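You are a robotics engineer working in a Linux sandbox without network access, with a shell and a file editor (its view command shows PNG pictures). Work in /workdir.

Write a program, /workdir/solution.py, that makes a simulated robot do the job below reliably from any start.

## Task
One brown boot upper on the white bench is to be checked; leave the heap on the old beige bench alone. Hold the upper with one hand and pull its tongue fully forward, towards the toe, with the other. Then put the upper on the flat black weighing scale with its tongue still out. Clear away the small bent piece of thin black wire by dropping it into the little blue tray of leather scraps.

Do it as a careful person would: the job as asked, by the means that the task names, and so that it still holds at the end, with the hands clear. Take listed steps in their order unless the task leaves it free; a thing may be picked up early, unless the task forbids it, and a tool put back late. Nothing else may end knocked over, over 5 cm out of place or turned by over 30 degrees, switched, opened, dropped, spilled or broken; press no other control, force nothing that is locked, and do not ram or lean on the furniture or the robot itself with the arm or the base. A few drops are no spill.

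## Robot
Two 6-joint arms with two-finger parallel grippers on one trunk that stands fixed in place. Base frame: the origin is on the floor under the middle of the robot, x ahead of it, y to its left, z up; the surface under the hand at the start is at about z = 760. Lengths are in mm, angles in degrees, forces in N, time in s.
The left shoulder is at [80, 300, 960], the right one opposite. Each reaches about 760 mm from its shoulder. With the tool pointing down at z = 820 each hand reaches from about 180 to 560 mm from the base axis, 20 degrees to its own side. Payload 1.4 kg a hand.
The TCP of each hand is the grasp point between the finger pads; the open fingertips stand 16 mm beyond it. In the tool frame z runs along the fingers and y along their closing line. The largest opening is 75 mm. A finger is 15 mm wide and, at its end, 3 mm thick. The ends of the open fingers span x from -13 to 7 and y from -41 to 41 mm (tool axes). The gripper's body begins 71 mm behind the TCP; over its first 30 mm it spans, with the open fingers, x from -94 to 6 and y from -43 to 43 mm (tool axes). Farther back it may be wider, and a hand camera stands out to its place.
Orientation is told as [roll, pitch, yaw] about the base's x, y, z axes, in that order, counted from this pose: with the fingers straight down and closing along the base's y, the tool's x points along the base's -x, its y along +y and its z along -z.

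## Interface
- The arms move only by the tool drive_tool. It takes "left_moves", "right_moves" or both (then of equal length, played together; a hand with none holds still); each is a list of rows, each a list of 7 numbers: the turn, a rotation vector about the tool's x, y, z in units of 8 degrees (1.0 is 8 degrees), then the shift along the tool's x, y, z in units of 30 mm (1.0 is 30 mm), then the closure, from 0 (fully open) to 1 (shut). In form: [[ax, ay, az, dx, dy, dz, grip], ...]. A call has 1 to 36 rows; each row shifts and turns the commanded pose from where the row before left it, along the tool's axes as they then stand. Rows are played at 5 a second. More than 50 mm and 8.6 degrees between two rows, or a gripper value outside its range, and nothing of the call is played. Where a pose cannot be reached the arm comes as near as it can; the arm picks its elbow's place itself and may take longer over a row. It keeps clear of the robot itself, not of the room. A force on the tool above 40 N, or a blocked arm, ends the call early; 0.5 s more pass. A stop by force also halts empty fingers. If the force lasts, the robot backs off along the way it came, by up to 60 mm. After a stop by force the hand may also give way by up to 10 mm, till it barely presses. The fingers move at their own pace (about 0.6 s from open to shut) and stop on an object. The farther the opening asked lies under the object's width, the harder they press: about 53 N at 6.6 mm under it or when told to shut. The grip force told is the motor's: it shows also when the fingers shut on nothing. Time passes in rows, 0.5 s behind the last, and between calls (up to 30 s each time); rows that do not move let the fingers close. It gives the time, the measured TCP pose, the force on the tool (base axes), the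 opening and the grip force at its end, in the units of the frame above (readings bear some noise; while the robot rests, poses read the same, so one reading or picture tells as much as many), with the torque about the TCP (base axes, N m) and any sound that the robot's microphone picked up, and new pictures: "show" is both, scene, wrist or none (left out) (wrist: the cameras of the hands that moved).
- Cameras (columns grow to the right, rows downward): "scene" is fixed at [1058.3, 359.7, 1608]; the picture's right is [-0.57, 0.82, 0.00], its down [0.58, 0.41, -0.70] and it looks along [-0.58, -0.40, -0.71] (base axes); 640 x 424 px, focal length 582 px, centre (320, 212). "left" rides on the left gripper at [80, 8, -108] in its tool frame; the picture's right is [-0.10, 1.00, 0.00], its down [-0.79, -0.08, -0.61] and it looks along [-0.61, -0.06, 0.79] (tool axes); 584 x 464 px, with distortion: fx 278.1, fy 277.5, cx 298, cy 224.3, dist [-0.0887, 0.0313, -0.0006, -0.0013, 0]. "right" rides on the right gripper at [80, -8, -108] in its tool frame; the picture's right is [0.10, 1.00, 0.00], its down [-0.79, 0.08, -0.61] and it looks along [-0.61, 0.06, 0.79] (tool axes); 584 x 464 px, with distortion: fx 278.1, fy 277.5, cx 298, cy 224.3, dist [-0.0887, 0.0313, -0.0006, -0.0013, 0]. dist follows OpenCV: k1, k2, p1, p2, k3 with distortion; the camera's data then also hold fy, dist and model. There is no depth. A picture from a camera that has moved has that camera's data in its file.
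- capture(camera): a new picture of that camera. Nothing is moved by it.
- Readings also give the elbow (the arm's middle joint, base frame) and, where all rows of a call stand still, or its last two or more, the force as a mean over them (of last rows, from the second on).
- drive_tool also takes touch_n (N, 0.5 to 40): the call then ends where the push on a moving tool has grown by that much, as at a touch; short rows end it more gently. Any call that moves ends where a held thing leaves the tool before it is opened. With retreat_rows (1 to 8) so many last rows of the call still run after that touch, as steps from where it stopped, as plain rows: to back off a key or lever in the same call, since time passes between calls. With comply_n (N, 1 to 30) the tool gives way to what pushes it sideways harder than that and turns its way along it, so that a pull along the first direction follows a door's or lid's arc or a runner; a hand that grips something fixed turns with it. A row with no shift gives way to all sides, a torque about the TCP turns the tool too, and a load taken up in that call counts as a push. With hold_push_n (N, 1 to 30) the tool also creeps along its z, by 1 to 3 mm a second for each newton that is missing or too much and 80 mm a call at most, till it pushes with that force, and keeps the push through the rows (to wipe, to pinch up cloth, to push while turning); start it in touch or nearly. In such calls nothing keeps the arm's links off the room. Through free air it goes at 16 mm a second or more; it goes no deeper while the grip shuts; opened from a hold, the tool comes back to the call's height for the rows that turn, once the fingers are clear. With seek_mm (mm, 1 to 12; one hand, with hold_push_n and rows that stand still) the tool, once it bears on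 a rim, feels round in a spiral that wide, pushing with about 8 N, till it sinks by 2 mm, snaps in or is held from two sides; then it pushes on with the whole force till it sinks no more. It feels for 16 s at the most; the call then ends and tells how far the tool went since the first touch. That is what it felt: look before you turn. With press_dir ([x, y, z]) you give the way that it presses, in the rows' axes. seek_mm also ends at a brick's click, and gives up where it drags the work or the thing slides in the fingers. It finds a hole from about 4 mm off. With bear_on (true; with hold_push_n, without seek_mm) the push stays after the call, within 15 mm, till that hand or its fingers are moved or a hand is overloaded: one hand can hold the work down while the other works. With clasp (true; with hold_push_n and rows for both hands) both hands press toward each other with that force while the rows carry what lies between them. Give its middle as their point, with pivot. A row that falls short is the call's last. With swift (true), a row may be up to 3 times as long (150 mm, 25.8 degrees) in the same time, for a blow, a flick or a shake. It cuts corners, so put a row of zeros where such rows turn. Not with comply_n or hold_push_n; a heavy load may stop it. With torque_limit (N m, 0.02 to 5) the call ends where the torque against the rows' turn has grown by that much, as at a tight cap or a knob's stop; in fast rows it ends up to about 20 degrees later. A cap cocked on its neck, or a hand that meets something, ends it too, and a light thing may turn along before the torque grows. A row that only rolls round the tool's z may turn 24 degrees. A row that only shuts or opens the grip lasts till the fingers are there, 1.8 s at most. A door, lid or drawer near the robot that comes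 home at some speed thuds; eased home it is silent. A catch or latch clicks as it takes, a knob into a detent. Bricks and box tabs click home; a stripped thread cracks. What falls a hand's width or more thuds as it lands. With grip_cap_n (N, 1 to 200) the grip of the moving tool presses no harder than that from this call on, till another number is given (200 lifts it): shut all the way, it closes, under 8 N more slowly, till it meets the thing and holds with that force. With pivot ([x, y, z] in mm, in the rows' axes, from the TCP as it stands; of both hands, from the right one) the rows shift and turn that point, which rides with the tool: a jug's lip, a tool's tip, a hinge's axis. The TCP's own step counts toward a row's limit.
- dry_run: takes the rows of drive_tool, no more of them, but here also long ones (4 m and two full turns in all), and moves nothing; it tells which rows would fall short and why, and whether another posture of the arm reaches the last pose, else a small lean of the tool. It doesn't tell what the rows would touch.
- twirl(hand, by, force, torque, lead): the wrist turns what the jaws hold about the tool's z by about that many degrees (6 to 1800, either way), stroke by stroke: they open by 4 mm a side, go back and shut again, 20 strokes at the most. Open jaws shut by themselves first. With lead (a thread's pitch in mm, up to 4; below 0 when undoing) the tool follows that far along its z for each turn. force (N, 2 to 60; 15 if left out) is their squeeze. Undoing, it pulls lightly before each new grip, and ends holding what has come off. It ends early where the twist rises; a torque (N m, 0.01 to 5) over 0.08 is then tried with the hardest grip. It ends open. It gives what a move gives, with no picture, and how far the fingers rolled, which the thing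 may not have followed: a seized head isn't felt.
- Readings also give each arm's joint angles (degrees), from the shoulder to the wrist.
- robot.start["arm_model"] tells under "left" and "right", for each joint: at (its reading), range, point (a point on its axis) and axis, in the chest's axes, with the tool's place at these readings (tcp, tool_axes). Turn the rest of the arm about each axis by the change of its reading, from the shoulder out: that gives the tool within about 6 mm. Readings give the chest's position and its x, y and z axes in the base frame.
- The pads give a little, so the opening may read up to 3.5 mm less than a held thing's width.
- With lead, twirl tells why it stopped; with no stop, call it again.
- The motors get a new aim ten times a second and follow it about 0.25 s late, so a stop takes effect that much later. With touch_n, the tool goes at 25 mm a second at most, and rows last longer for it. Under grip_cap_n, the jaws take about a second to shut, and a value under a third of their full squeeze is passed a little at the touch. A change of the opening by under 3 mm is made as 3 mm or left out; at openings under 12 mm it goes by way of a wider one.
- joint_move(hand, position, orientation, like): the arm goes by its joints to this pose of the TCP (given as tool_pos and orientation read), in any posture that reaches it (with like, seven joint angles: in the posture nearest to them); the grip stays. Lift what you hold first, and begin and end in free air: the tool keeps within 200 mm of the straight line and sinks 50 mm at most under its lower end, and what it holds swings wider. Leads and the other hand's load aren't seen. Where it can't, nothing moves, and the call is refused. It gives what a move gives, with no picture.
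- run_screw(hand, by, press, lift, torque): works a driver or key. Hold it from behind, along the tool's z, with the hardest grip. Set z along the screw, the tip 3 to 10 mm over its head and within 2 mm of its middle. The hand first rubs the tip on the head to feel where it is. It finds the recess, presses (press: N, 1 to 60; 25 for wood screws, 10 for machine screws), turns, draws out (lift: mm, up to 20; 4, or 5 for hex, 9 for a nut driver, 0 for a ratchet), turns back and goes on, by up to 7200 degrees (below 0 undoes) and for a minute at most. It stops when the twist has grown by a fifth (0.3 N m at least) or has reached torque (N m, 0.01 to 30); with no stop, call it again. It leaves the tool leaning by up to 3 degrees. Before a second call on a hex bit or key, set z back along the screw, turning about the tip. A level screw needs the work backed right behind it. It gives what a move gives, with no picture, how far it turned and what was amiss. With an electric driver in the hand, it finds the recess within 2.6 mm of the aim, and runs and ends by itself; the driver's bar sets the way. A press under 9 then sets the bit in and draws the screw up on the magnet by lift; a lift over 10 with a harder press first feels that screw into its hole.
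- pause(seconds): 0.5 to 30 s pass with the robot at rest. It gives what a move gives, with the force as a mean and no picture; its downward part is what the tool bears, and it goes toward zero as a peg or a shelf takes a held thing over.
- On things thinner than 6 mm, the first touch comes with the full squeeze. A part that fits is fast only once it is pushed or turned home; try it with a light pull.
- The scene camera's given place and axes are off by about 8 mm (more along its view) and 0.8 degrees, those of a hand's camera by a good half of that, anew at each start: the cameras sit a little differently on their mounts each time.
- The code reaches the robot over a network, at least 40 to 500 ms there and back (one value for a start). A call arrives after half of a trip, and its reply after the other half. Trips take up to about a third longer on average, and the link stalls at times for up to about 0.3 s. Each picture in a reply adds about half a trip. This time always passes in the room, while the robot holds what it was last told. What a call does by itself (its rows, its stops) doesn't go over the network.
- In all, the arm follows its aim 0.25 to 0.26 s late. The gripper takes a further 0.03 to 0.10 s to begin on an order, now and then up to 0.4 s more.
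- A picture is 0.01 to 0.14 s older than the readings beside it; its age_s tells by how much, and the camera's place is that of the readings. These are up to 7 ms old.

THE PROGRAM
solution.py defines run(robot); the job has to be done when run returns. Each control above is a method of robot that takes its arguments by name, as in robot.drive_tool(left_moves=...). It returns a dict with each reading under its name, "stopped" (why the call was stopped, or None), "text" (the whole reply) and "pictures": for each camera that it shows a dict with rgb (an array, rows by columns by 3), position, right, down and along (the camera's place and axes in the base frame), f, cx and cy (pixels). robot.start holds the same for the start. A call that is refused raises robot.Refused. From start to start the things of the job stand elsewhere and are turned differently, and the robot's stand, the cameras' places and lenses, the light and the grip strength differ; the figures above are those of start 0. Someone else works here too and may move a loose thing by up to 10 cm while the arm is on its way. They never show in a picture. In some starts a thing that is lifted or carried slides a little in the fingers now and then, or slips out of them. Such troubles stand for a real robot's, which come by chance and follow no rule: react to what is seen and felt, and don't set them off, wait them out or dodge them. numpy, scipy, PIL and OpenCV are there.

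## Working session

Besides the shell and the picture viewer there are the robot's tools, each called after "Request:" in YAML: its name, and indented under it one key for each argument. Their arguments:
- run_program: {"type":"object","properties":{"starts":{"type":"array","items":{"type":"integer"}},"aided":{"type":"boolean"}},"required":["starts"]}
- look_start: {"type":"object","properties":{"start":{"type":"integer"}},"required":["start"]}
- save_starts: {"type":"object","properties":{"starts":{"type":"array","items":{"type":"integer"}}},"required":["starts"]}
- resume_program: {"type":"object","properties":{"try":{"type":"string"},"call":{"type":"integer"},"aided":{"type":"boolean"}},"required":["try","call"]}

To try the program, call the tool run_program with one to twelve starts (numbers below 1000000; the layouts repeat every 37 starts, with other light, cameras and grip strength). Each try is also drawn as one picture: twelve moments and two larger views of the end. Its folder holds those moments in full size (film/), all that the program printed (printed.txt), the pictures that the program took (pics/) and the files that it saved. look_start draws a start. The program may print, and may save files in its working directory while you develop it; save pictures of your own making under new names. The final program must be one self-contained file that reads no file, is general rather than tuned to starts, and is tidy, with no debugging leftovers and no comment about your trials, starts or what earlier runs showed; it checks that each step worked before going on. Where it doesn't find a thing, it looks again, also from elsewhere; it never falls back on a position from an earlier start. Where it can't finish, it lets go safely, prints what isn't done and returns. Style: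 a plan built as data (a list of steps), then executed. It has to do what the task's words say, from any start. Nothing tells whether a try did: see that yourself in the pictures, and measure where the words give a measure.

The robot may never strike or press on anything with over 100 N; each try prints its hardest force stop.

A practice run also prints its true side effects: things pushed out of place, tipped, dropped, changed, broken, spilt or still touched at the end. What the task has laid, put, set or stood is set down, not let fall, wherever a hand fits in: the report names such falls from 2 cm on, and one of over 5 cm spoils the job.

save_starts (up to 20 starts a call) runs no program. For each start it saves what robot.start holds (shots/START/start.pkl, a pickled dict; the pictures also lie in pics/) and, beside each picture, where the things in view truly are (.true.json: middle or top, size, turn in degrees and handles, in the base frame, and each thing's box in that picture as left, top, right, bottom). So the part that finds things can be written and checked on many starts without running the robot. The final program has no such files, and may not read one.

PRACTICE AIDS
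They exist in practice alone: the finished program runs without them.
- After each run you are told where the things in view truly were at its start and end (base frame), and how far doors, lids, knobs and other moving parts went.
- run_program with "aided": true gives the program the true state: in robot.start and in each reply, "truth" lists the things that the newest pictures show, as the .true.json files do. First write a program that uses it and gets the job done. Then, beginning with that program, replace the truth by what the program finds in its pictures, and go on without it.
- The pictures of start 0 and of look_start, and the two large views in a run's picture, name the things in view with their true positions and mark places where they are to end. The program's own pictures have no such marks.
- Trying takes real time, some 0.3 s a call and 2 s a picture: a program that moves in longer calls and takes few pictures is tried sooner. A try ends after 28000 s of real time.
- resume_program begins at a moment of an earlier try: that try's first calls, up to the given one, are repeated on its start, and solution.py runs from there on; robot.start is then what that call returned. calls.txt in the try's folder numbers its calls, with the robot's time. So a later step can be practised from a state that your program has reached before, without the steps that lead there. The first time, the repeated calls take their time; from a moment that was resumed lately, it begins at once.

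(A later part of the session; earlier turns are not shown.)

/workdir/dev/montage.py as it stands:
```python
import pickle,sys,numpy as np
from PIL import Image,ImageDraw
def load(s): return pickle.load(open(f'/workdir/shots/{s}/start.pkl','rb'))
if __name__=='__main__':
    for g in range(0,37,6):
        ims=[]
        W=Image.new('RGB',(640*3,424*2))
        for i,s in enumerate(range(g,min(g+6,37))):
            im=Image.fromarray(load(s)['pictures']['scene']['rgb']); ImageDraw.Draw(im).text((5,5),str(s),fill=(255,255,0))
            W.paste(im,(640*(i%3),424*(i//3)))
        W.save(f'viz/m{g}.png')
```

View /workdir/viz/m0.png

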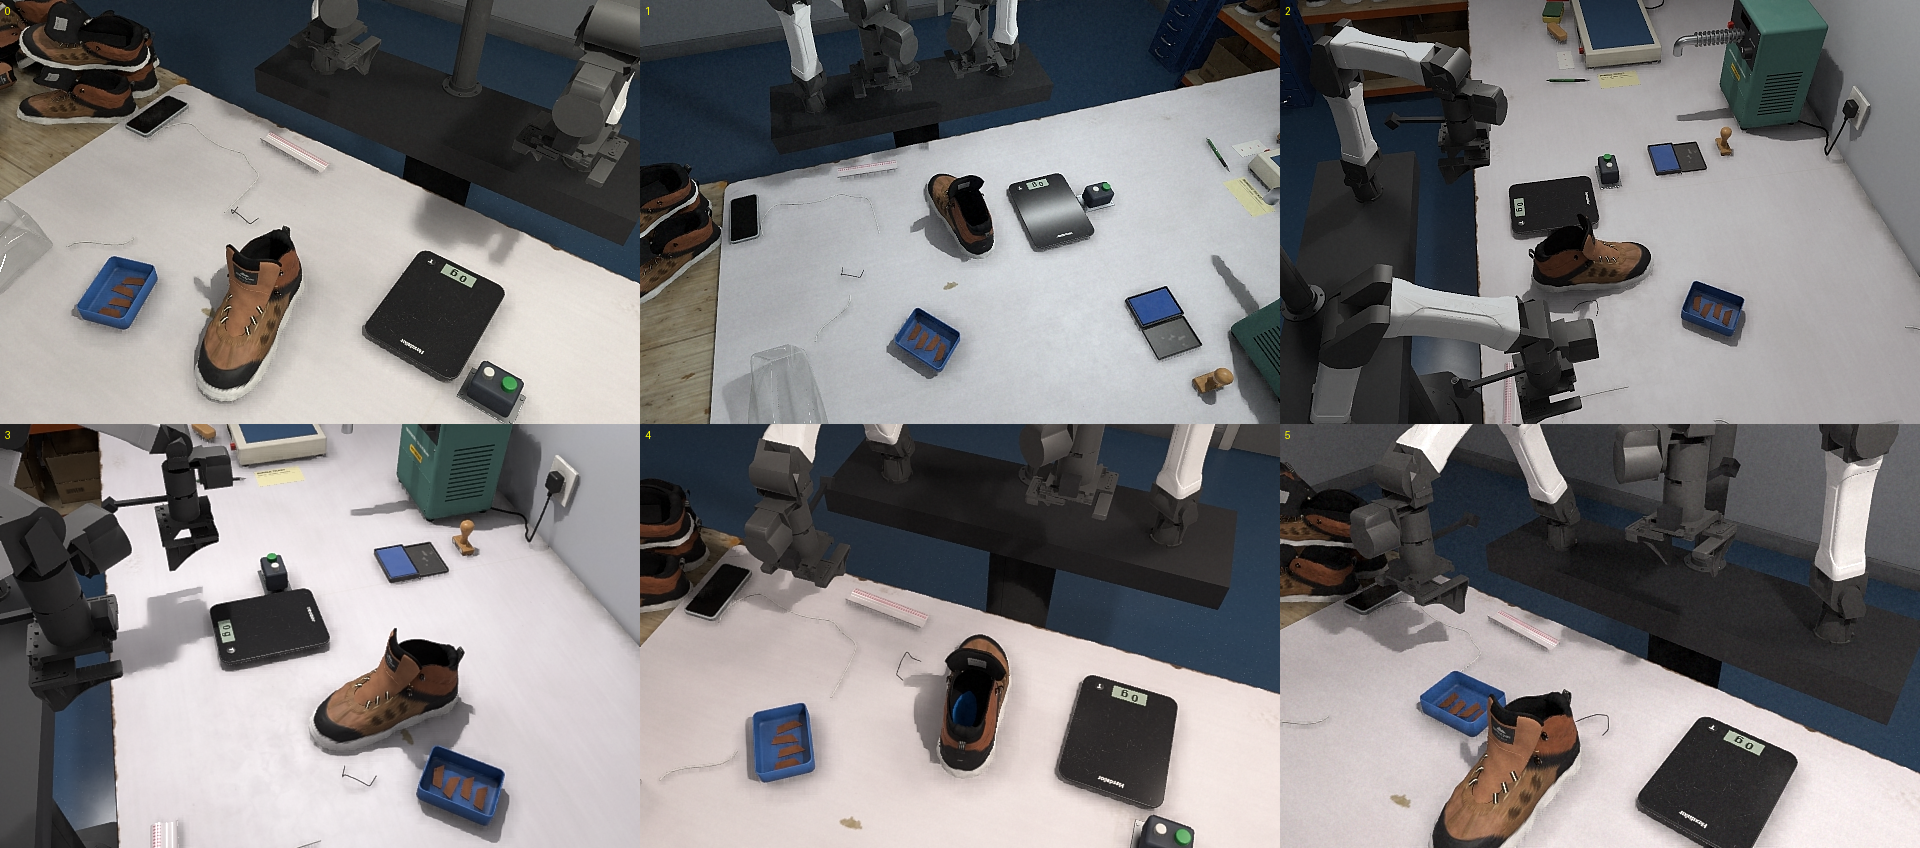

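View /workdir/viz/m6.png

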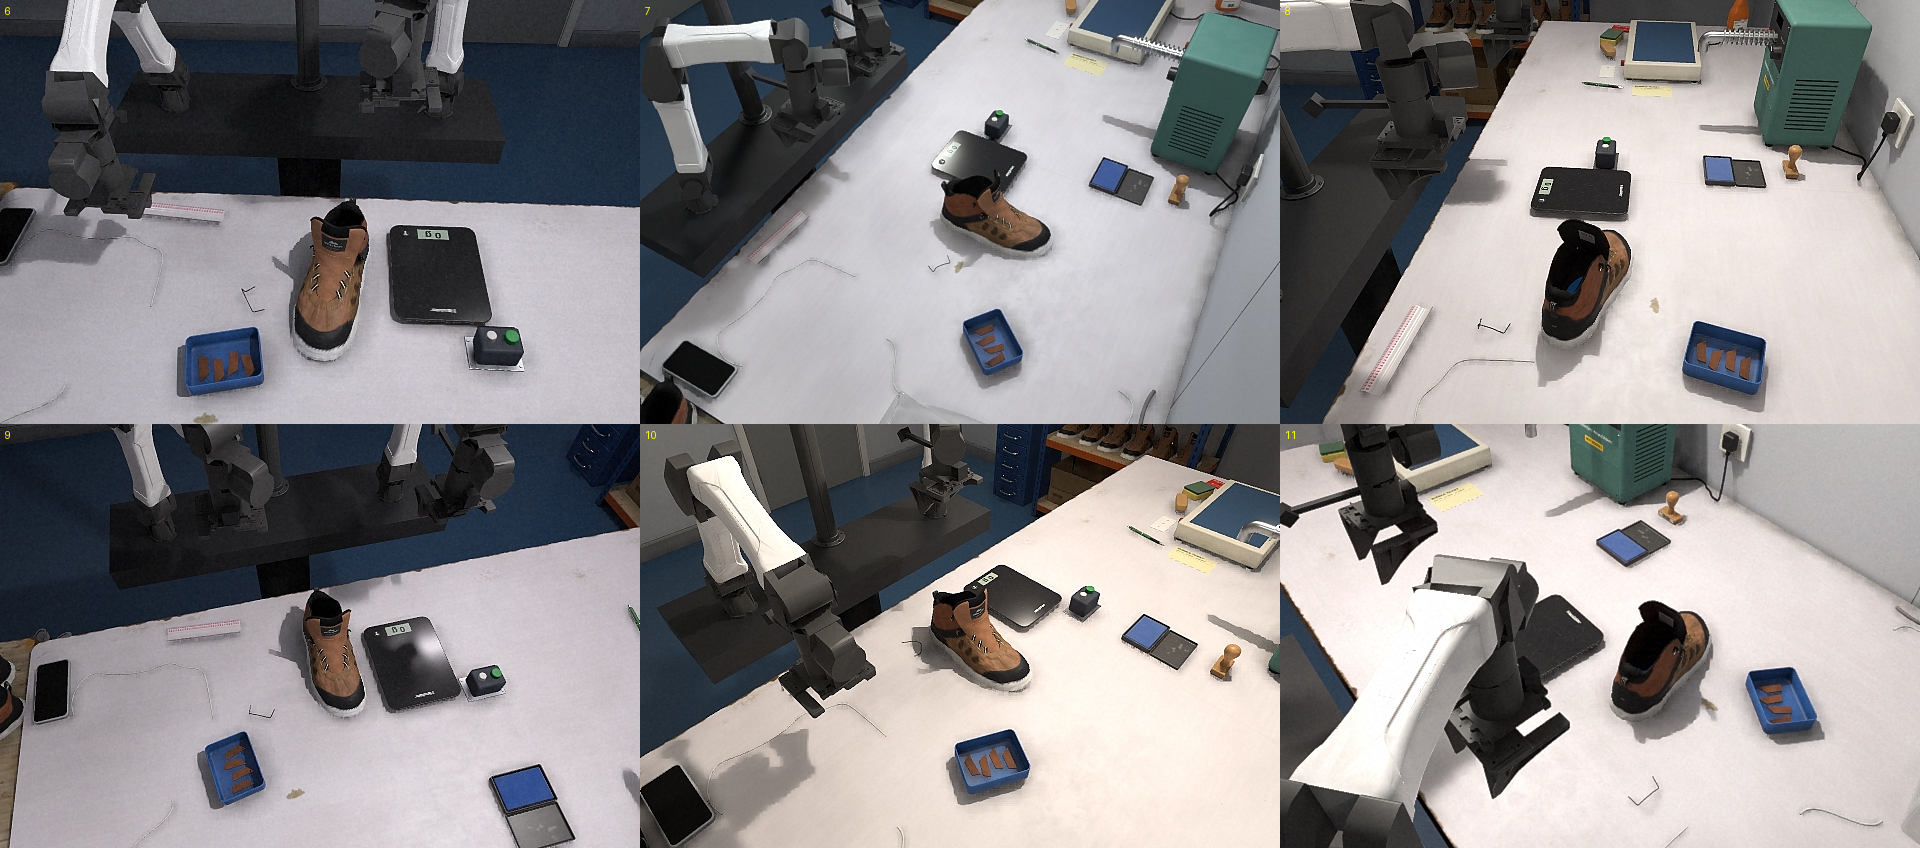

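```bash
cd /workdir; python3 - <<'E'
import sys; sys.path.insert(0,'dev')
from montage import *
W=Image.new('RGB',(400*5,265*5))
for i,s in enumerate(range(12,37)):
    im=Image.fromarray(load(s)['pictures']['scene']['rgb']).resize((400,265),Image.LANCZOS); ImageDraw.Draw(im).text((5,5),str(s),fill=(255,255,0))
    W.paste(im,(400*(i%5),265*(i//5)))
W.save('viz/a.png')
for s in range(37):
    d=load(s); p=d['pictures']['scene']
    print(s,p['position'],p['f'],p['rgb'].shape,d['left_tool_pos'],d['left_orientation'],d['right_tool_pos'],d['right_orientation'],d['chest position'], d['pictures']['left']['f'], [k for k in p if k in('dist','model')])
E
python3 -c "
import json
for c in ('scene','left','right'):
  for t in json.load(open(f'/workdir/shots/4/pics/000_{c}.true.json'))['things']:
    if 'boot' in t['name']: print(t)
"
```

```text
0 [1058.3  359.7 1608. ] 582.5 (424, 640, 3) [305.8, 300.3, 1031.7] [-0.4, 0.0, 0.0] [246.2, -116.5, 1033.2] [0.4, -0.1, 0.2] [0.0, 0.0, 960.0] 278.1 []
1 [1079.4 -148.5 1656.3] 385.2 (424, 640, 3) [246.8, 113.7, 1033.3] [-0.5, 0.0, -0.2] [254.1, -102.3, 1031.7] [0.2, -0.6, 0.1] [0.2, 0.1, 960.2] 278.1 []
2 [ 465.1 -740.3 1893.5] 582.5 (424, 640, 3) [286.8, 172.8, 1032.4] [0.2, -0.4, -0.1] [393.7, -300.0, 884.3] [-0.4, 0.9, 0.4] [0.1, -0.1, 960.0] 278.1 []
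3 [ 430.5 -668.  1614.3] 582.5 (424, 640, 3) [399.0, 301.2, 885.2] [0.3, -0.5, -0.3] [245.6, -125.3, 1034.9] [0.4, -0.8, 0.1] [0.0, 0.1, 960.0] 278.1 []
4 [1072.1  212.8 1664.9] 582.5 (424, 640, 3) [245.1, 118.1, 1032.5] [-0.5, 0.2, -0.1] [399.3, -299.0, 884.5] [-0.4, -0.5, 0.6] [-0.1, -0.1, 960.1] 278.1 []
5 [ 983.   434.8 1449.3] 582.5 (424, 640, 3) [252.1, 102.7, 1032.0] [-0.6, 0.0, -0.1] [397.4, -303.3, 884.6] [-0.4, -0.1, 0.0] [-0.1, 0.0, 960.0] 278.1 []
6 [1044.7   86.3 1552.9] 516.6 (424, 640, 3) [286.0, 170.4, 1032.7] [-0.6, -0.2, -0.2] [397.7, -302.9, 884.7] [-0.4, -0.2, 0.0] [0.1, -0.1, 960.1] 278.1 []
7 [1021.4 -770.3 1877.5] 572.1 (424, 640, 3) [244.9, 118.2, 1032.6] [-0.4, 0.1, -0.2] [246.1, -117.8, 1033.3] [0.8, -0.3, 0.0] [-0.0, -0.0, 960.0] 278.1 []
8 [ 650.2 -771.1 1466.3] 502.5 (424, 640, 3) [306.1, 301.7, 1032.0] [0.1, -0.1, 0.0] [287.4, -172.8, 1031.7] [-0.2, -0.3, 0.0] [0.1, -0.2, 960.0] 278.1 []
9 [ 950.9 -107.5 1683.2] 450.0 (424, 640, 3) [306.5, 300.1, 1032.5] [-0.4, -0.3, 0.0] [247.6, -117.1, 1033.3] [0.0, -0.5, 0.2] [0.1, 0.1, 960.0] 278.1 []
10 [ 920.4 -473.8 1507.3] 430.2 (424, 640, 3) [243.4, 121.8, 1032.4] [-0.5, 0.1, -0.1] [397.0, -302.8, 884.6] [-0.3, -0.1, 0.1] [-0.2, -0.1, 960.1] 278.1 []
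11 [ 157.4 -470.  1605.5] 576.0 (424, 640, 3) [306.3, 300.1, 1031.4] [0.5, -0.2, -0.5] [248.6, -115.0, 1032.2] [-0.1, -0.3, 0.2] [0.0, 0.2, 959.9] 278.1 []
12 [ 949.6 -178.1 1562.4] 476.4 (424, 640, 3) [253.7, 104.6, 1031.5] [0.1, -0.6, -0.1] [293.6, -161.7, 1034.5] [0.0, -0.5, 0.0] [-0.1, 0.2, 960.0] 278.1 []
13 [1067.1 -209.1 1698.6] 438.2 (424, 640, 3) [303.4, 302.8, 1031.9] [0.3, 0.9, 0.0] [306.8, -246.8, 1032.6] [0.4, 0.1, -0.1] [0.2, 0.2, 960.0] 278.1 []
14 [1082.4  194.5 1551.2] 582.5 (424, 640, 3) [306.5, 298.1, 1032.3] [-0.4, -0.3, -0.5] [243.8, -120.7, 1032.3] [0.3, 0.2, 0.2] [0.1, -0.0, 960.0] 278.1 []
15 [1051.5  407.3 1478.1] 582.5 (424, 640, 3) [317.7, 234.1, 1031.5] [-0.6, -0.5, 0.0] [397.9, -300.4, 884.8] [0.3, -0.3, 0.0] [-0.1, 0.0, 960.1] 278.1 []
16 [1000.   -52.6 1690.4] 512.4 (424, 640, 3) [305.3, 300.2, 1031.5] [0.3, 0.1, -0.5] [259.5, -105.8, 1032.8] [3.0, -3.3, -0.1] [0.1, 0.1, 960.1] 278.1 []
17 [1036.3  661.8 1392.8] 582.5 (424, 640, 3) [306.1, 299.8, 1033.4] [0.3, -0.3, -0.6] [253.9, -102.6, 1031.1] [-0.1, -0.5, 0.2] [0.1, -0.1, 959.9] 278.1 []
18 [1077.7 -281.7 1527.4] 434.2 (424, 640, 3) [305.9, 299.6, 1031.8] [0.3, -0.1, -0.6] [244.1, -119.7, 1032.8] [0.4, 0.1, 0.2] [-0.1, 0.0, 960.1] 278.1 []
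19 [1074.5 -120.3 1566.8] 473.2 (424, 640, 3) [249.2, 113.5, 1032.7] [0.0, -0.4, -0.1] [252.4, -101.7, 1031.9] [0.8, -0.2, 0.1] [-0.1, -0.1, 960.0] 278.1 []
20 [1143.6  227.  1530.5] 582.5 (424, 640, 3) [306.0, 300.0, 1032.9] [-0.4, -0.1, -0.1] [302.0, -157.8, 1033.4] [1.0, -2.7, 0.0] [-0.1, 0.1, 959.9] 278.1 []
21 [1171.4  141.  1555.3] 557.8 (424, 640, 3) [241.7, 124.8, 1032.6] [-0.4, 0.2, -0.3] [248.1, -116.2, 1033.0] [0.1, -0.5, 0.2] [0.0, 0.0, 960.1] 278.1 []
22 [1060.   525.4 1481.2] 582.5 (424, 640, 3) [308.4, 300.3, 1031.5] [-0.4, -0.8, 0.1] [246.5, -120.6, 1032.5] [0.3, -0.7, 0.0] [0.1, 0.3, 959.9] 278.1 []
23 [ 608.2 -636.7 1614.5] 523.5 (424, 640, 3) [308.1, 302.6, 1032.7] [0.4, -0.7, -0.1] [280.7, -180.2, 1032.9] [0.7, -0.5, 0.1] [0.0, 0.0, 959.8] 278.1 []
24 [1022.5 -254.3 1719.9] 400.5 (424, 640, 3) [251.9, 107.7, 1031.3] [0.1, -0.4, -0.2] [251.9, -106.1, 1032.1] [0.1, -0.4, 0.0] [-0.0, -0.1, 960.1] 278.1 []
25 [1028.3 -306.1 1677.2] 398.9 (424, 640, 3) [305.7, 300.7, 1031.4] [0.5, 0.0, -0.5] [319.2, -232.9, 1031.5] [-0.1, -0.5, 0.1] [0.0, 0.1, 960.0] 278.1 []
26 [1060.2 -363.7 1516.6] 425.2 (424, 640, 3) [306.2, 300.0, 1031.4] [-0.4, 0.1, 0.0] [285.8, -175.9, 1032.4] [0.0, -0.7, 0.1] [-0.0, 0.2, 960.0] 278.1 []
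27 [ 9.8200e+02 -6.0000e-01  1.6576e+03] 567.1 (424, 640, 3) [251.1, 107.7, 1032.1] [-0.5, 0.0, 0.1] [247.7, -115.0, 1032.5] [0.1, -0.3, 0.2] [-0.2, 0.1, 960.0] 278.1 []
28 [ 420.4  760.3 1468.2] 482.6 (424, 640, 3) [290.1, 166.3, 1031.5] [0.3, -0.4, -0.1] [248.0, -114.0, 1033.1] [0.9, -0.3, 0.0] [-0.0, -0.1, 960.2] 278.1 []
29 [1136.9  186.3 1545.8] 582.5 (424, 640, 3) [303.4, 299.8, 1032.2] [0.4, 0.8, -0.5] [281.2, -178.2, 1032.7] [0.4, -0.1, -0.3] [-0.0, -0.0, 960.1] 278.1 []
30 [ 928.7 -550.4 1382.9] 469.7 (424, 640, 3) [302.9, 300.5, 1030.2] [-0.4, 0.9, 0.0] [248.4, -112.8, 1032.7] [0.2, -0.3, 0.2] [0.1, -0.1, 960.0] 278.1 []
31 [1098.2   28.1 1735. ] 487.7 (424, 640, 3) [307.0, 298.1, 1029.5] [-0.4, -0.3, -0.6] [252.8, -104.3, 1031.9] [0.1, -0.4, 0.1] [-0.1, 0.0, 960.1] 278.1 []
32 [ 629.  -660.1 1578.2] 462.0 (424, 640, 3) [306.4, 299.7, 1031.6] [0.3, -0.1, -0.5] [277.9, -184.7, 1031.8] [-0.7, 0.4, 0.2] [-0.2, -0.1, 960.0] 278.1 []
33 [1078.3  -50.4 1621.1] 517.5 (424, 640, 3) [252.9, 104.8, 1031.5] [0.0, -0.4, -0.2] [249.1, -114.6, 1032.7] [-0.4, 0.1, 0.2] [-0.0, 0.1, 960.0] 278.1 []
34 [ 942.5  -30.1 1579.8] 495.9 (424, 640, 3) [306.2, 298.6, 1032.1] [-0.3, -0.1, -0.5] [290.3, -163.0, 1031.7] [0.5, -0.2, -0.6] [0.0, 0.1, 960.1] 278.1 []
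35 [ 938.3 -762.5 1784. ] 582.5 (424, 640, 3) [247.3, 117.2, 1032.6] [0.0, -0.3, -0.1] [246.4, -115.6, 1033.0] [0.5, 0.0, 0.0] [-0.1, -0.2, 960.1] 278.1 []
36 [ 684.3 -696.1 1557.2] 443.7 (424, 640, 3) [305.6, 301.8, 1032.1] [0.3, 0.1, -0.1] [273.3, -194.9, 1032.4] [-0.1, -0.7, -0.1] [0.0, 0.2, 959.9] 278.1 []
{'name': 'boot upper', 'centre': [516.0, 48.0, 827.0], 'size': [295.0, 119.0, 134.0], 'yaw': -171.0, 'tilt': 0, 'foot_top_z': [760.0, 894.0], 'box': [296, 210, 372, 355]}
{'name': 'boot tongue', 'centre': [513.0, 49.0, 869.0], 'handles': [[521.0, 51.0, 910.0]], 'moves': 'turns', 'axis': [0.16, -0.99, 0.0], 'pivot': [476.0, 42.0, 822.0], 'now': -0.0, 'shut_open': [0.0, 75.0], 'box': [305, 224, 366, 257]}
{'name': 'boot upper', 'centre': [459.0, -727.0, 915.0], 'size': [296.0, 117.0, 85.0], 'yaw': -50.0, 'tilt': 28, 'foot_top_z': [827.0, 1002.0], 'box': [0, 60, 54, 125]}
{'name': 'boot upper', 'centre': [516.0, 48.0, 827.0], 'size': [295.0, 119.0, 134.0], 'yaw': -171.0, 'tilt': 0, 'foot_top_z': [760.0, 894.0], 'box': [223, 187, 309, 344]}
{'name': 'boot tongue', 'centre': [513.0, 49.0, 869.0], 'handles': [[521.0, 51.0, 910.0]], 'moves': 'turns', 'axis': [0.16, -0.99, 0.0], 'pivot': [476.0, 42.0, 822.0], 'now': -0.0, 'shut_open': [0.0, 75.0], 'box': [238, 247, 301, 345]}
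{'name': 'boot upper', 'centre': [459.0, -727.0, 915.0], 'size': [296.0, 117.0, 85.0], 'yaw': -50.0, 'tilt': 28, 'foot_top_z': [827.0, 1002.0]}
{'name': 'boot upper', 'centre': [516.0, 48.0, 827.0], 'size': [295.0, 119.0, 134.0], 'yaw': -171.0, 'tilt': 0, 'foot_top_z': [760.0, 894.0], 'box': [484, 170, 604, 412]}
{'name': 'boot tongue', 'centre': [513.0, 49.0, 869.0], 'handles': [[521.0, 51.0, 910.0]], 'moves': 'turns', 'axis': [0.16, -0.99, 0.0], 'pivot': [476.0, 42.0, 822.0], 'now': -0.0, 'shut_open': [0.0, 75.0], 'box': [585, 289, 603, 385]}
{'name': 'boot upper', 'centre': [459.0, -727.0, 915.0], 'size': [296.0, 117.0, 85.0], 'yaw': -50.0, 'tilt': 28, 'foot_top_z': [827.0, 1002.0]}
```

View /workdir/viz/a.png

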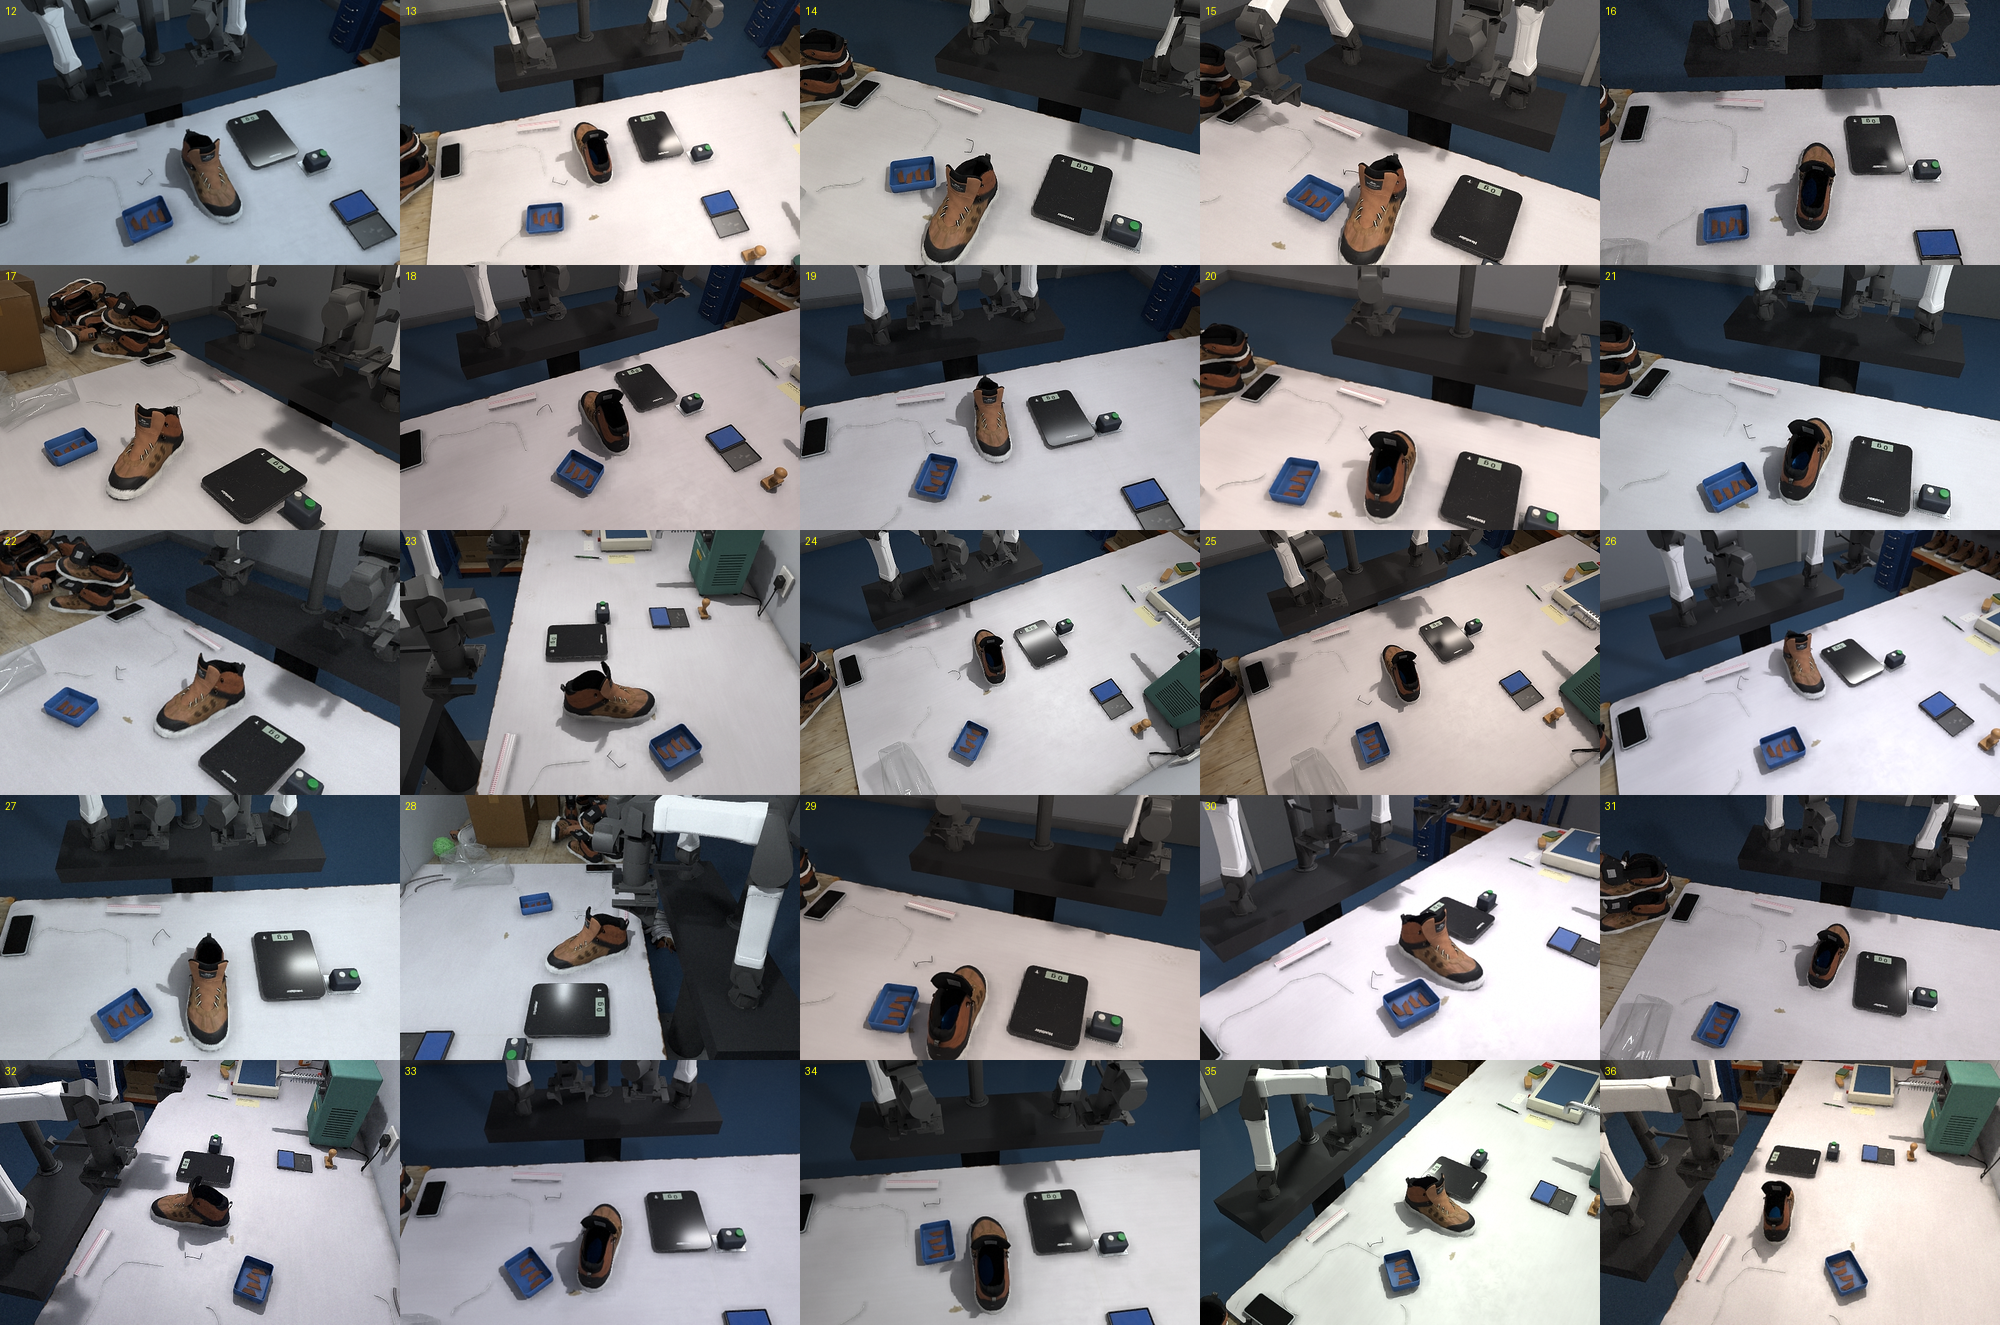

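```bash
cd /workdir; cat > dev/kin0.py <<'E'
import numpy as np, pickle
from scipy.spatial.transform import Rotation as Rot
def load(s): return pickle.load(open(f'/workdir/shots/{s}/start.pkl','rb'))
def poe(m,q):
    R=np.eye(3); t=np.zeros(3); pts=[];axs=[]
    for at,p,a,v in zip(m['at'],m['point'],m['axis'],q):
        p=np.array(p);a=np.array(a)
        pts.append(R@p+t); axs.append(R@a)
        if np.linalg.norm(a)<.5: continue
        r=Rot.from_rotvec(a/np.linalg.norm(a)*np.radians(v-at)).as_matrix()
        t=t+R@(p-r@p); R=R@r
    return R@np.array(m['tcp'])+t, R@np.array(m['tool_axes']).T, np.array(pts),np.array(axs)
if __name__=='__main__':
    np.set_printoptions(precision=3,suppress=True,linewidth=150)
    for s in (0,2,16):
      for h in ('left','right'):
        m=load(s)['arm_model'][h]
        p,R,pts,axs=poe(m,[0,0,0,90,90,90,0])
        print(s,h,p,R.round(3).tolist()); print(pts.round(1).tolist()); 
        if s==0: print(axs.round(3).tolist())
E
python3 dev/kin0.py
```

```text
0 left [281.041 300.018  83.697] [[-1.0, -0.0, -0.0], [-0.0, 1.0, 0.0], [0.0, 0.0, -1.0]]
[[60.0, 300.0, -40.9], [80.0, 300.0, 0.0], [80.0, 300.0, 0.0], [80.0, 300.0, 264.0], [325.0, 300.0, 324.0], [364.5, 300.0, 250.0], [325.0, 300.0, 214.7]]
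[[0.0, 0.0, -1.0], [0.0, 1.0, 0.0], [0.0, 0.0, 0.0], [0.0, 1.0, -0.0], [0.0, 1.0, -0.0], [1.0, -0.0, -0.0], [0.0, -0.0, 1.0]]
0 right [ 281.009 -299.99    83.662] [[-1.0, 0.0, 0.0], [0.0, 1.0, 0.0], [-0.0, 0.0, -1.0]]
[[60.0, -300.0, -40.9], [80.0, -300.0, 0.0], [80.0, -300.0, 0.0], [80.0, -299.9, 264.0], [325.0, -300.0, 324.0], [364.6, -300.0, 250.0], [325.0, -300.0, 214.7]]
[[0.0, 0.0, 1.0], [0.0, 1.0, 0.0], [0.0, 0.0, 0.0], [0.0, 1.0, -0.0], [0.0, 1.0, -0.0], [-1.0, 0.0, -0.0], [0.0, 0.0, -1.0]]
2 left [280.97  300.019  83.656] [[-1.0, -0.0, 0.0], [0.0, 1.0, 0.0], [-0.0, -0.0, -1.0]]
[[60.0, 300.0, -40.9], [80.0, 300.0, 0.0], [80.0, 300.0, 0.0], [80.0, 300.0, 264.0], [325.0, 300.0, 324.0], [364.5, 300.0, 250.0], [325.0, 300.0, 214.7]]
2 right [ 280.952 -299.958   83.662] [[-1.0, 0.0, 0.0], [0.0, 1.0, -0.0], [-0.0, -0.0, -1.0]]
[[60.0, -300.0, -40.9], [80.0, -300.0, 0.0], [80.0, -300.0, 0.0], [80.0, -300.0, 264.0], [325.0, -299.9, 324.1], [364.5, -300.0, 250.0], [325.0, -300.0, 214.7]]
16 left [280.963 299.966  83.687] [[-1.0, -0.0, -0.0], [-0.0, 1.0, -0.0], [0.0, -0.0, -1.0]]
[[60.0, 300.0, -40.9], [80.0, 300.0, 0.0], [80.0, 300.0, 0.0], [80.0, 300.0, 264.0], [325.0, 300.0, 324.0], [364.5, 300.0, 250.0], [325.0, 300.0, 214.7]]
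16 right [ 280.971 -299.964   83.663] [[-1.0, -0.0, -0.0], [-0.0, 1.0, -0.0], [0.0, -0.0, -1.0]]
[[60.0, -300.0, -40.9], [80.0, -299.9, -0.0], [80.0, -299.9, -0.0], [80.0, -299.9, 264.0], [325.0, -300.0, 324.0], [364.5, -300.0, 250.0], [325.0, -300.0, 214.7]]
```

```bash
cd /workdir; cat > dev/base.py <<'E'
import numpy as np, cv2, pickle, time
from scipy.spatial.transform import Rotation as Rot
R0=np.diag([-1.,1.,-1.])
SIDE={'left':1,'right':-1}
def rot(axis,deg):
    a=np.array({'x':(1,0,0),'y':(0,1,0),'z':(0,0,1)}[axis] if isinstance(axis,str) else axis,float)
    return Rot.from_rotvec(a/np.linalg.norm(a)*np.radians(deg)).as_matrix()
def pose(R,p):
    T=np.eye(4); T[:3,:3]=R; T[:3,3]=p; return T
def rpy2R(o): return Rot.from_euler('xyz',o,degrees=True).as_matrix()@R0
def R2rpy(R): return Rot.from_matrix(R@R0).as_euler('xyz',degrees=True)
def inv(T): return np.linalg.inv(T)
LO=np.array([-148,-88,14,-88,2,-118.]); HI=np.array([173,118,175,88,178,118.])
def ik(hand,T):
    """T (...,4,4) -> q (...,6), margin"""
    s=SIDE[hand]; R=T[...,:3,:3]; W=T[...,:3,3]-166.3*R[...,2]-44*R[...,0]
    dx=W[...,0]-60; dy=W[...,1]-300*s
    psi=np.arctan2(dy,dx); c,n=np.cos(psi),np.sin(psi)
    M=R@R0
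    m0=c[...,None]*M[...,0,:]+n[...,None]*M[...,1,:]; m1=-n[...,None]*M[...,0,:]+c[...,None]*M[...,1,:]; m2=M[...,2,:]
    a5=-np.arcsin(np.clip(m1[...,2],-1,1)); phi=np.arctan2(m0[...,2],m2[...,2]); a6=np.arctan2(m1[...,0],m1[...,1])
    r=np.hypot(dx,dy)-20+74*np.sin(phi); z=W[...,2]-960+74*np.cos(phi)
    d=np.hypot(r,z); L1,L2=264,252.24
    bend=np.arccos(np.clip((d*d-L1*L1-L2*L2)/(2*L1*L2),-1,1))
    q2=np.arctan2(r,z)-np.arctan2(L2*np.sin(bend),L1+L2*np.cos(bend))
    q3=np.degrees(bend)+13.76; q2=np.degrees(q2)
    q4=np.degrees(phi)-q2-(q3-90)+90
    q=np.stack([-s*np.degrees(psi),q2,q3,q4,90+s*np.degrees(a5),s*np.degrees(a6)],-1)
    m=np.minimum(q-LO,HI-q).min(-1)
    m=np.where(d>L1+L2,np.minimum(m,L1+L2-d),m)
    return q,m
def tool(r,h): return pose(rpy2R(r[h+'_orientation']),r[h+'_tool_pos'])
def cam_mount(h):
    s=SIDE[h]
    al=np.array([-0.6097,-0.0606*s,0.7903]); ri=np.array([-0.0989*s,0.9951,0]); dn=np.cross(al,ri)
    return pose(np.c_[ri,dn,al],[80,8*s,-108])
def cam_pose(p): return pose(np.c_[p['right'],p['down'],p['along']],p['position'])
def KD(p):
    return np.array([[p['f'],0,p['cx']],[0,p.get('fy',p['f']),p['cy']],[0,0,1.]]),np.array(p.get('dist',np.zeros(5)),float)
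def project(p,X,C=None):
    C=cam_pose(p) if C is None else C
    Y=(np.asarray(X,float)-C[:3,3])@C[:3,:3]
    x=Y[...,0]/Y[...,2]; y=Y[...,1]/Y[...,2]
    k1,k2,p1,p2,k3=p.get('dist',np.zeros(5)); r2=x*x+y*y; g=1+r2*(k1+r2*(k2+r2*k3))
    xd=x*g+2*p1*x*y+p2*(r2+2*x*x); yd=y*g+p1*(r2+2*y*y)+2*p2*x*y
    return np.stack([p['f']*xd+p['cx'],p.get('fy',p['f'])*yd+p['cy']],-1)
def rays(p,uv,C=None):
    C=cam_pose(p) if C is None else C
    K,D=KD(p); n=cv2.undistortPoints(np.asarray(uv,float).reshape(-1,1,2),K,D).reshape(-1,2)
    return np.c_[n,np.ones(len(n))]@C[:3,:3].T
def on_plane(p,uv,z,C=None):
    C=cam_pose(p) if C is None else C
    d=rays(p,uv,C); return C[:3,3]+d*((z-C[2,3])/d[:,2])[:,None]
def rows_between(A,B,g,step=30,turn=6,n=None):
    d=inv(A)@B; rv=Rot.from_matrix(d[:3,:3]).as_rotvec()
    n=n or int(max(1,np.ceil(np.linalg.norm(d[:3,3])/step),np.ceil(np.degrees(np.linalg.norm(rv))/turn)))
    P=[A@pose(Rot.from_rotvec(rv*k/n).as_matrix(),d[:3,3]*k/n) for k in range(n+1)]
    return rows_of(P,g)
def rows_of(P,g):
    out=[]
    for a,b in zip(P[:-1],P[1:]):
        d=inv(a)@b
        out.append([*(np.degrees(Rot.from_matrix(d[:3,:3]).as_rotvec())/8).tolist(),*(d[:3,3]/30).tolist(),float(g)])
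    return out
def aim(az,tilt,roll=0):
    "fingers tilted by tilt from straight down towards azimuth az"
    return rot('z',az)@rot('y',-tilt)@rot('z',roll)@R0
def brief(r,h):
    return f"t={r['time']:.1f} {h[0]} p={r[h+'_tool_pos']} o={r[h+'_orientation']} F={r[h+'_wrist_force']} M={r[h+'_ft_torque']} w={r[h+'_width']} g={r[h+'_grip_force']} stop={r['stopped']}"
def truth(r,name):
    t=r.get('truth')
    if isinstance(t,dict): t=t.get('things',t)
    c=[x for x in t if x['name']==name and (name!='boot upper' or x['centre'][1]>-500)]
    return c[0] if c else None
E
cat > dev/t1.py <<'E'
import sys; sys.path.insert(0,'/workdir/dev')
from base import *
from kin0 import load,poe
np.set_printoptions(precision=3,suppress=True,linewidth=150)
d=load(2)
for h in SIDE:
    print(ik(h,tool(d,h)),d[h+'_joint angles'])
    print(inv(tool(d,h))@cam_pose(d['pictures'][h])); print(cam_mount(h))
    q=[20,30,0,60,40,60,35]; p,R,_,_=poe(d['arm_model'][h],q); print(ik(h,pose(R,p+[0,0,960])))
E
python3 dev/t1.py
```

```text
(array([25.369,  6.742, 85.394, 87.588, 90.352, 25.269]), array(0.412)) [25.4, 6.7, 0.0, 85.4, 87.6, 90.3, 25.3]
[[  -0.098   -0.787   -0.609   79.156]
 [   0.995   -0.078   -0.06     7.139]
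 [  -0.      -0.612    0.791 -108.531]
 [   0.       0.       0.       1.   ]]
[[  -0.099   -0.786   -0.61    80.   ]
 [   0.995   -0.078   -0.061    8.   ]
 [   0.      -0.613    0.79  -108.   ]
 [   0.       0.       0.       1.   ]]
(array([20.008, 30.017, 59.976, 39.999, 60.002, 35.005]), array(45.976))
(array([ 0.224, 26.93 , 93.296, 60.673, 90.403, -0.176]), array(27.327)) [0.2, 26.9, 0.0, 93.3, 60.6, 90.4, -0.1]
[[   0.097   -0.787   -0.61    79.958]
 [   0.995    0.076    0.06    -8.207]
 [  -0.001   -0.613    0.79  -107.803]
 [   0.       0.       0.       1.   ]]
[[   0.099   -0.786   -0.61    80.   ]
 [   0.995    0.078    0.061   -8.   ]
 [   0.      -0.613    0.79  -108.   ]
 [   0.       0.       0.       1.   ]]
(array([20.014, 30.009, 59.977, 40.007, 60.005, 35.012]), array(45.977))
```

```bash
cd /workdir; cat > dev/views.py <<'E'
def view_pose(h,target,az,el,dist,pix_list=((0,-0.42),(0,-0.25),(0.25,-0.45),(-0.25,-0.45),(0,-0.1))):
    "camera at azimuth az / elevation el as seen from the target"
    u=np.array([np.cos(np.radians(el))*np.cos(np.radians(az)),np.cos(np.radians(el))*np.sin(np.radians(az)),np.sin(np.radians(el))])
    c=np.array(target)+dist*u; best=None; M=cam_mount(h)
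    for k,px in enumerate(pix_list):
        d=np.array([*px,1.]); d/=np.linalg.norm(d)
        Ra=Rot.align_vectors([-u],[d])[0].as_matrix()
        for roll in range(0,360,10):
            T=pose(rot(-u,roll)@Ra,c)@inv(M)
            q,m=ik(h,T)
            pts=np.array([[0,40,16],[0,-40,16],[-94,45,-71],[-94,-45,-71],[100,0,-108],[-44,0,-166]])@T[:3,:3].T+T[:3,3]
            if pts[:,2].min()<850: continue
            rel=pts-np.array(target)
            if ((np.abs(rel[:,0])<190)&(np.abs(rel[:,1])<110)&(pts[:,2]<975)).any(): continue
            if pts[:,0].min()<160: continue
            sc=min(m,15)-2*k-abs(q[5])*.02
            if m>3 and (best is None or sc>best[0]): best=(sc,T,q)
    return best
E
cat > dev/e1.py <<'E'
def run(robot):
    r=robot.start; log=[]
    b=truth(r,'boot upper'); print(b, type(r['truth']))
    h='left'
    for i in range(3):
        r=robot.drive_tool(left_moves=[[0]*7]); print('zero',brief(r,h))
    for i in range(2):
        r=robot.drive_tool(left_moves=[[0,0,0,-1,0,0,0]]*3); print('fwd',brief(r,h))
        r=robot.drive_tool(left_moves=[[0]*7]*2); print('zero',brief(r,h))
        r=robot.drive_tool(left_moves=[[0,0,0,1,0,0,0]]*3); print('back',brief(r,h))
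        r=robot.drive_tool(left_moves=[[0]*7]*2); print('zero',brief(r,h))
    for i in range(5):
        r=robot.drive_tool(left_moves=[[0,0,0,-.1,0,0,0]]); print('3mm',brief(r,h))
    print(r['text'])
    print(robot.dry_run(left_moves=[[0,0,0,-15,0,0,0]])['text'])
    c=np.array(b['centre'])
    for h in ('right','left'):
        s=SIDE[h]
        park=pose(aim(0,20),[300,380*s,1050])
        o='left' if h=='right' else 'right'
        P=pose(aim(0,20),[300,-380*s,1050])
        r=robot.joint_move(hand=o,position=P[:3,3].tolist(),orientation=R2rpy(P[:3,:3]).tolist()); print('park',brief(r,o))
        for az,el,dist in [(180,70,330),(180,50,330),(150,50,330),(120,45,330),(90,45,330),(90,30,330),(90,15,330),(70,30,330),(60,50,330),(90,65,330),(90,85,330),(0,80,330),(120,25,330),(140,30,330)]:
            v=view_pose(h,c,az*s,el,dist)
            if v is None: print('no view',h,az,el); continue
            T=v[1]
            try:
                q=v[2].tolist(); q.insert(2,0.)
                r=robot.joint_move(hand=h,position=T[:3,3].tolist(),orientation=R2rpy(T[:3,:3]).tolist(),like=q)
            except robot.Refused as e:
                print('refused',e); continue
            print(h,az,el,T[:3,3].round(1),R2rpy(T[:3,:3]).round(1),v[2].round(0),'\n    ',brief(r,h))
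            r=robot.capture(camera=h); r2=robot.capture(camera='scene')
            log.append(dict(h=h,az=az,el=el,r=r,scene=r2['pictures']['scene']))
    pickle.dump(log,open('log.pkl','wb'))
E
cat dev/base.py dev/views.py dev/e1.py > solution.py
```

```text
(no output)
```

Request:
run_program:
  starts: [9]
  aided: true

```text
start 9: the program ran to its end; ended at 60 s after 97 calls; force stops 0; side effects: none; picture: runs/003_start9/film.png
truly, at the start (base frame, mm): boot upper middle [467.0, 34.0, 827.0], turned -1.0 degrees; boot tongue middle [469.0, 33.0, 869.0], turned to -0.0 degrees (shut 0.0, open 75.0); kitchen scale pan top [534.0, 210.0, 778.0], turned -90.0 degrees; bent wire tie middle [557.0, -147.0, 774.0], turned -117.0 degrees; scrap tray middle [666.0, -216.0, 777.0], turned 100.0 degrees; strip of arrow stickers middle [313.0, -245.0, 764.0], its own corners [[298.0, -156.0, 760.0], [282.0, -330.0, 760.0], [325.0, -334.0, 771.0], [341.0, -159.0, 771.0]], 89% lying open; kitchen scale tare button middle [430.0, 155.0, 779.0], slid to -0.0 (shut 0.0, open 2.0); kitchen scale middle [516.0, 210.0, 769.0], turned -90.0 degrees; zero key middle [610.0, 333.0, 816.0], slid to -0.0 (shut 0.0, open 6.0); count key middle [610.0, 365.0, 816.0], slid to -0.0 (shut 0.0, open 6.0); long white string middle [419.0, -386.0, 761.0]
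truly, at the end (base frame, mm): boot upper middle [478.0, -45.0, 827.0], turned -2.0 degrees; boot tongue middle [480.0, -46.0, 869.0], turned to -0.0 degrees (shut 0.0, open 75.0); kitchen scale pan top [534.0, 210.0, 778.0], turned -90.0 degrees; bent wire tie middle [557.0, -147.0, 774.0], turned -117.0 degrees; scrap tray middle [666.0, -216.0, 777.0], turned 100.0 degrees; kitchen scale tare button middle [430.0, 155.0, 779.0], slid to -0.0 (shut 0.0, open 2.0); kitchen scale middle [516.0, 210.0, 769.0], turned -90.0 degrees; long white string middle [419.0, -386.0, 761.0]; strip of arrow stickers middle [313.0, -245.0, 764.0], its own corners [[298.0, -156.0, 760.0], [282.0, -330.0, 760.0], [325.0, -334.0, 771.0], [341.0, -159.0, 771.0]], 89% lying open; zero key middle [610.0, 333.0, 816.0], slid to -0.0 (shut 0.0, open 6.0); count key middle [610.0, 365.0, 816.0], slid to -0.0 (shut 0.0, open 6.0); mobile phone middle [394.0, -590.0, 765.0], turned -88.0 degrees; boot upper middle [409.0, -777.0, 915.0], turned -50.0 degrees; boot tongue middle [429.0, -791.0, 941.0], turned to -0.0 degrees (shut -50.0, open 20.0)
truly, parts that move: boot tongue turns from 0 (shut) to 75 (open) degrees: -0 at the start, -0 to -0 on the way, -0 at the end; kitchen scale tare button slides from 0 (shut) to 2 (open) mm: -0 at the start, -0 to -0 on the way, -0 at the end; zero key slides from 0 (shut) to 6 (open) mm: -0 at the start, -0 to -0 on the way, -0 at the end; count key slides from 0 (shut) to 6 (open) mm: -0 at the start, -0 to -0 on the way, -0 at the end; boot tongue turns from 0 (shut) to 75 (open) degrees: -0 at the start, -0 to -0 on the way, -0 at the end; boot tongue turns from -50 (shut) to 20 (open) degrees: -0 at the start, -0 to -0 on the way, -0 at the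 end
6] [  3.  -25.   -2.2] [ 45.  25.  66.  72. 109.  40.] 
     t=41.1 l p=[372.9, 28.0, 1009.4] o=[4.2, -24.6, -2.9] F=[-1.1, 1.4, -3.4] M=[0.02, -0.04, 0.02] w=75.0 g=0.1 stop=None
left 150 50 [ 380.5   72.8 1015.3] [  5.3 -24.9 -35.6] [38. 14. 82. 59. 96.  2.] 
     t=42.5 l p=[381.1, 72.3, 1013.5] o=[5.2, -24.4, -35.4] F=[3.5, -2.6, 3.0] M=[0.05, 0.0, 0.07] w=75.0 g=0.1 stop=None
left 120 45 [439.  159.3 994.2] [-35.4 -11.3  -4.8] [ 7. 27. 74. 67. 55.  2.] 
     t=44.0 l p=[439.4, 160.9, 995.3] o=[-35.1, -12.2, -4.8] F=[-7.1, 1.3, -3.0] M=[0.07, -0.08, 0.02] w=75.0 g=0.1 stop=None
left 90 45 [467.  214.  936.7] [  9.7  59.5 101.2] [-11.  44.  83.  72.  32.  74.] 
     t=45.5 l p=[467.9, 214.4, 939.0] o=[7.6, 58.9, 99.1] F=[3.7, 1.8, 0.7] M=[0.06, -0.02, -0.04] w=75.0 g=0.0 stop=None
left 90 30 [458.3 187.  971.8] [  6.6 -44.9 -95.6] [  4.  24.  82.  67.  45. -86.] 
     t=47.6 l p=[457.1, 188.4, 966.2] o=[4.8, -45.5, -94.1] F=[-3.0, -0.8, -3.9] M=[-0.03, 0.01, 0.0] w=75.0 g=0.0 stop=None
left 90 15 [458.3 219.2 927.3] [  9.5 -59.8 -97.9] [  -6.   30.   89.   67.   30. -102.] 
     t=48.9 l p=[460.4, 219.9, 931.5] o=[11.0, -58.9, -99.4] F=[0.7, 0.0, 3.0] M=[0.15, 0.08, 0.01] w=75.0 g=0.1 stop=None
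left 70 30 [520.3 189.6 933.8] [  13.5  -27.4 -119.7] [   8.   41.   61.   76.   60. -108.] 
     t=50.3 l p=[520.1, 189.5, 937.4] o=[14.0, -27.4, -119.5] F=[-8.8, 1.5, -2.3] M=[-0.07, -0.04, -0.02] w=75.0 g=0.0 stop=None
left 60 50 [542.2 196.6 950.4] [ 24.4  38.6 122.9] [ -5.  53.  52.  83.  46. 106.] 
     t=52.8 l p=[542.1, 195.9, 952.9] o=[23.3, 38.4, 122.0] F=[-6.3, -1.7, -0.1] M=[0.02, -0.04, 0.01] w=75.0 g=0.1 stop=None
left 90 65 [467.  165.6 991.7] [ 4.7 39.8 97.4] [-1. 30. 79. 72. 50. 95.] 
     t=54.2 l p=[469.3, 165.7, 993.4] o=[5.0, 40.1, 98.1] F=[-0.4, 0.0, 0.7] M=[-0.07, 0.03, 0.07] w=75.0 g=0.0 stop=None
left 90 85 [ 429.3    6.3 1039.5] [  18.7    9.2 -147.2] [  45.   25.   66.   69.   95. -104.] 
     t=56.5 l p=[428.4, 6.8, 1031.9] o=[17.7, 8.7, -147.1] F=[-4.9, 5.0, -5.2] M=[-0.14, 0.0, -0.01] w=75.0 g=0.0 stop=None
no view left 0 80
left 120 25 [417.7 210.  932.1] [-59.3  -9.5   8.5] [ -9.  24. 104.  42.  31.  -0.] 
     t=58.3 l p=[419.6, 210.8, 931.6] o=[-58.9, -9.7, 8.4] F=[3.0, 2.5, 0.9] M=[0.08, 0.02, -0.03] w=75.0 g=0.1 stop=None
left 140 30 [365.1 157.  964.6] [-39.7 -30.    7.4] [  9.  -9. 128.  22.  60.  16.] 
     t=59.9 l p=[365.0, 156.5, 963.1] o=[-39.8, -29.4, 7.1] F=[4.5, 0.1, 1.5] M=[-0.04, 0.08, -0.08] w=75.0 g=0.0 stop=None
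```

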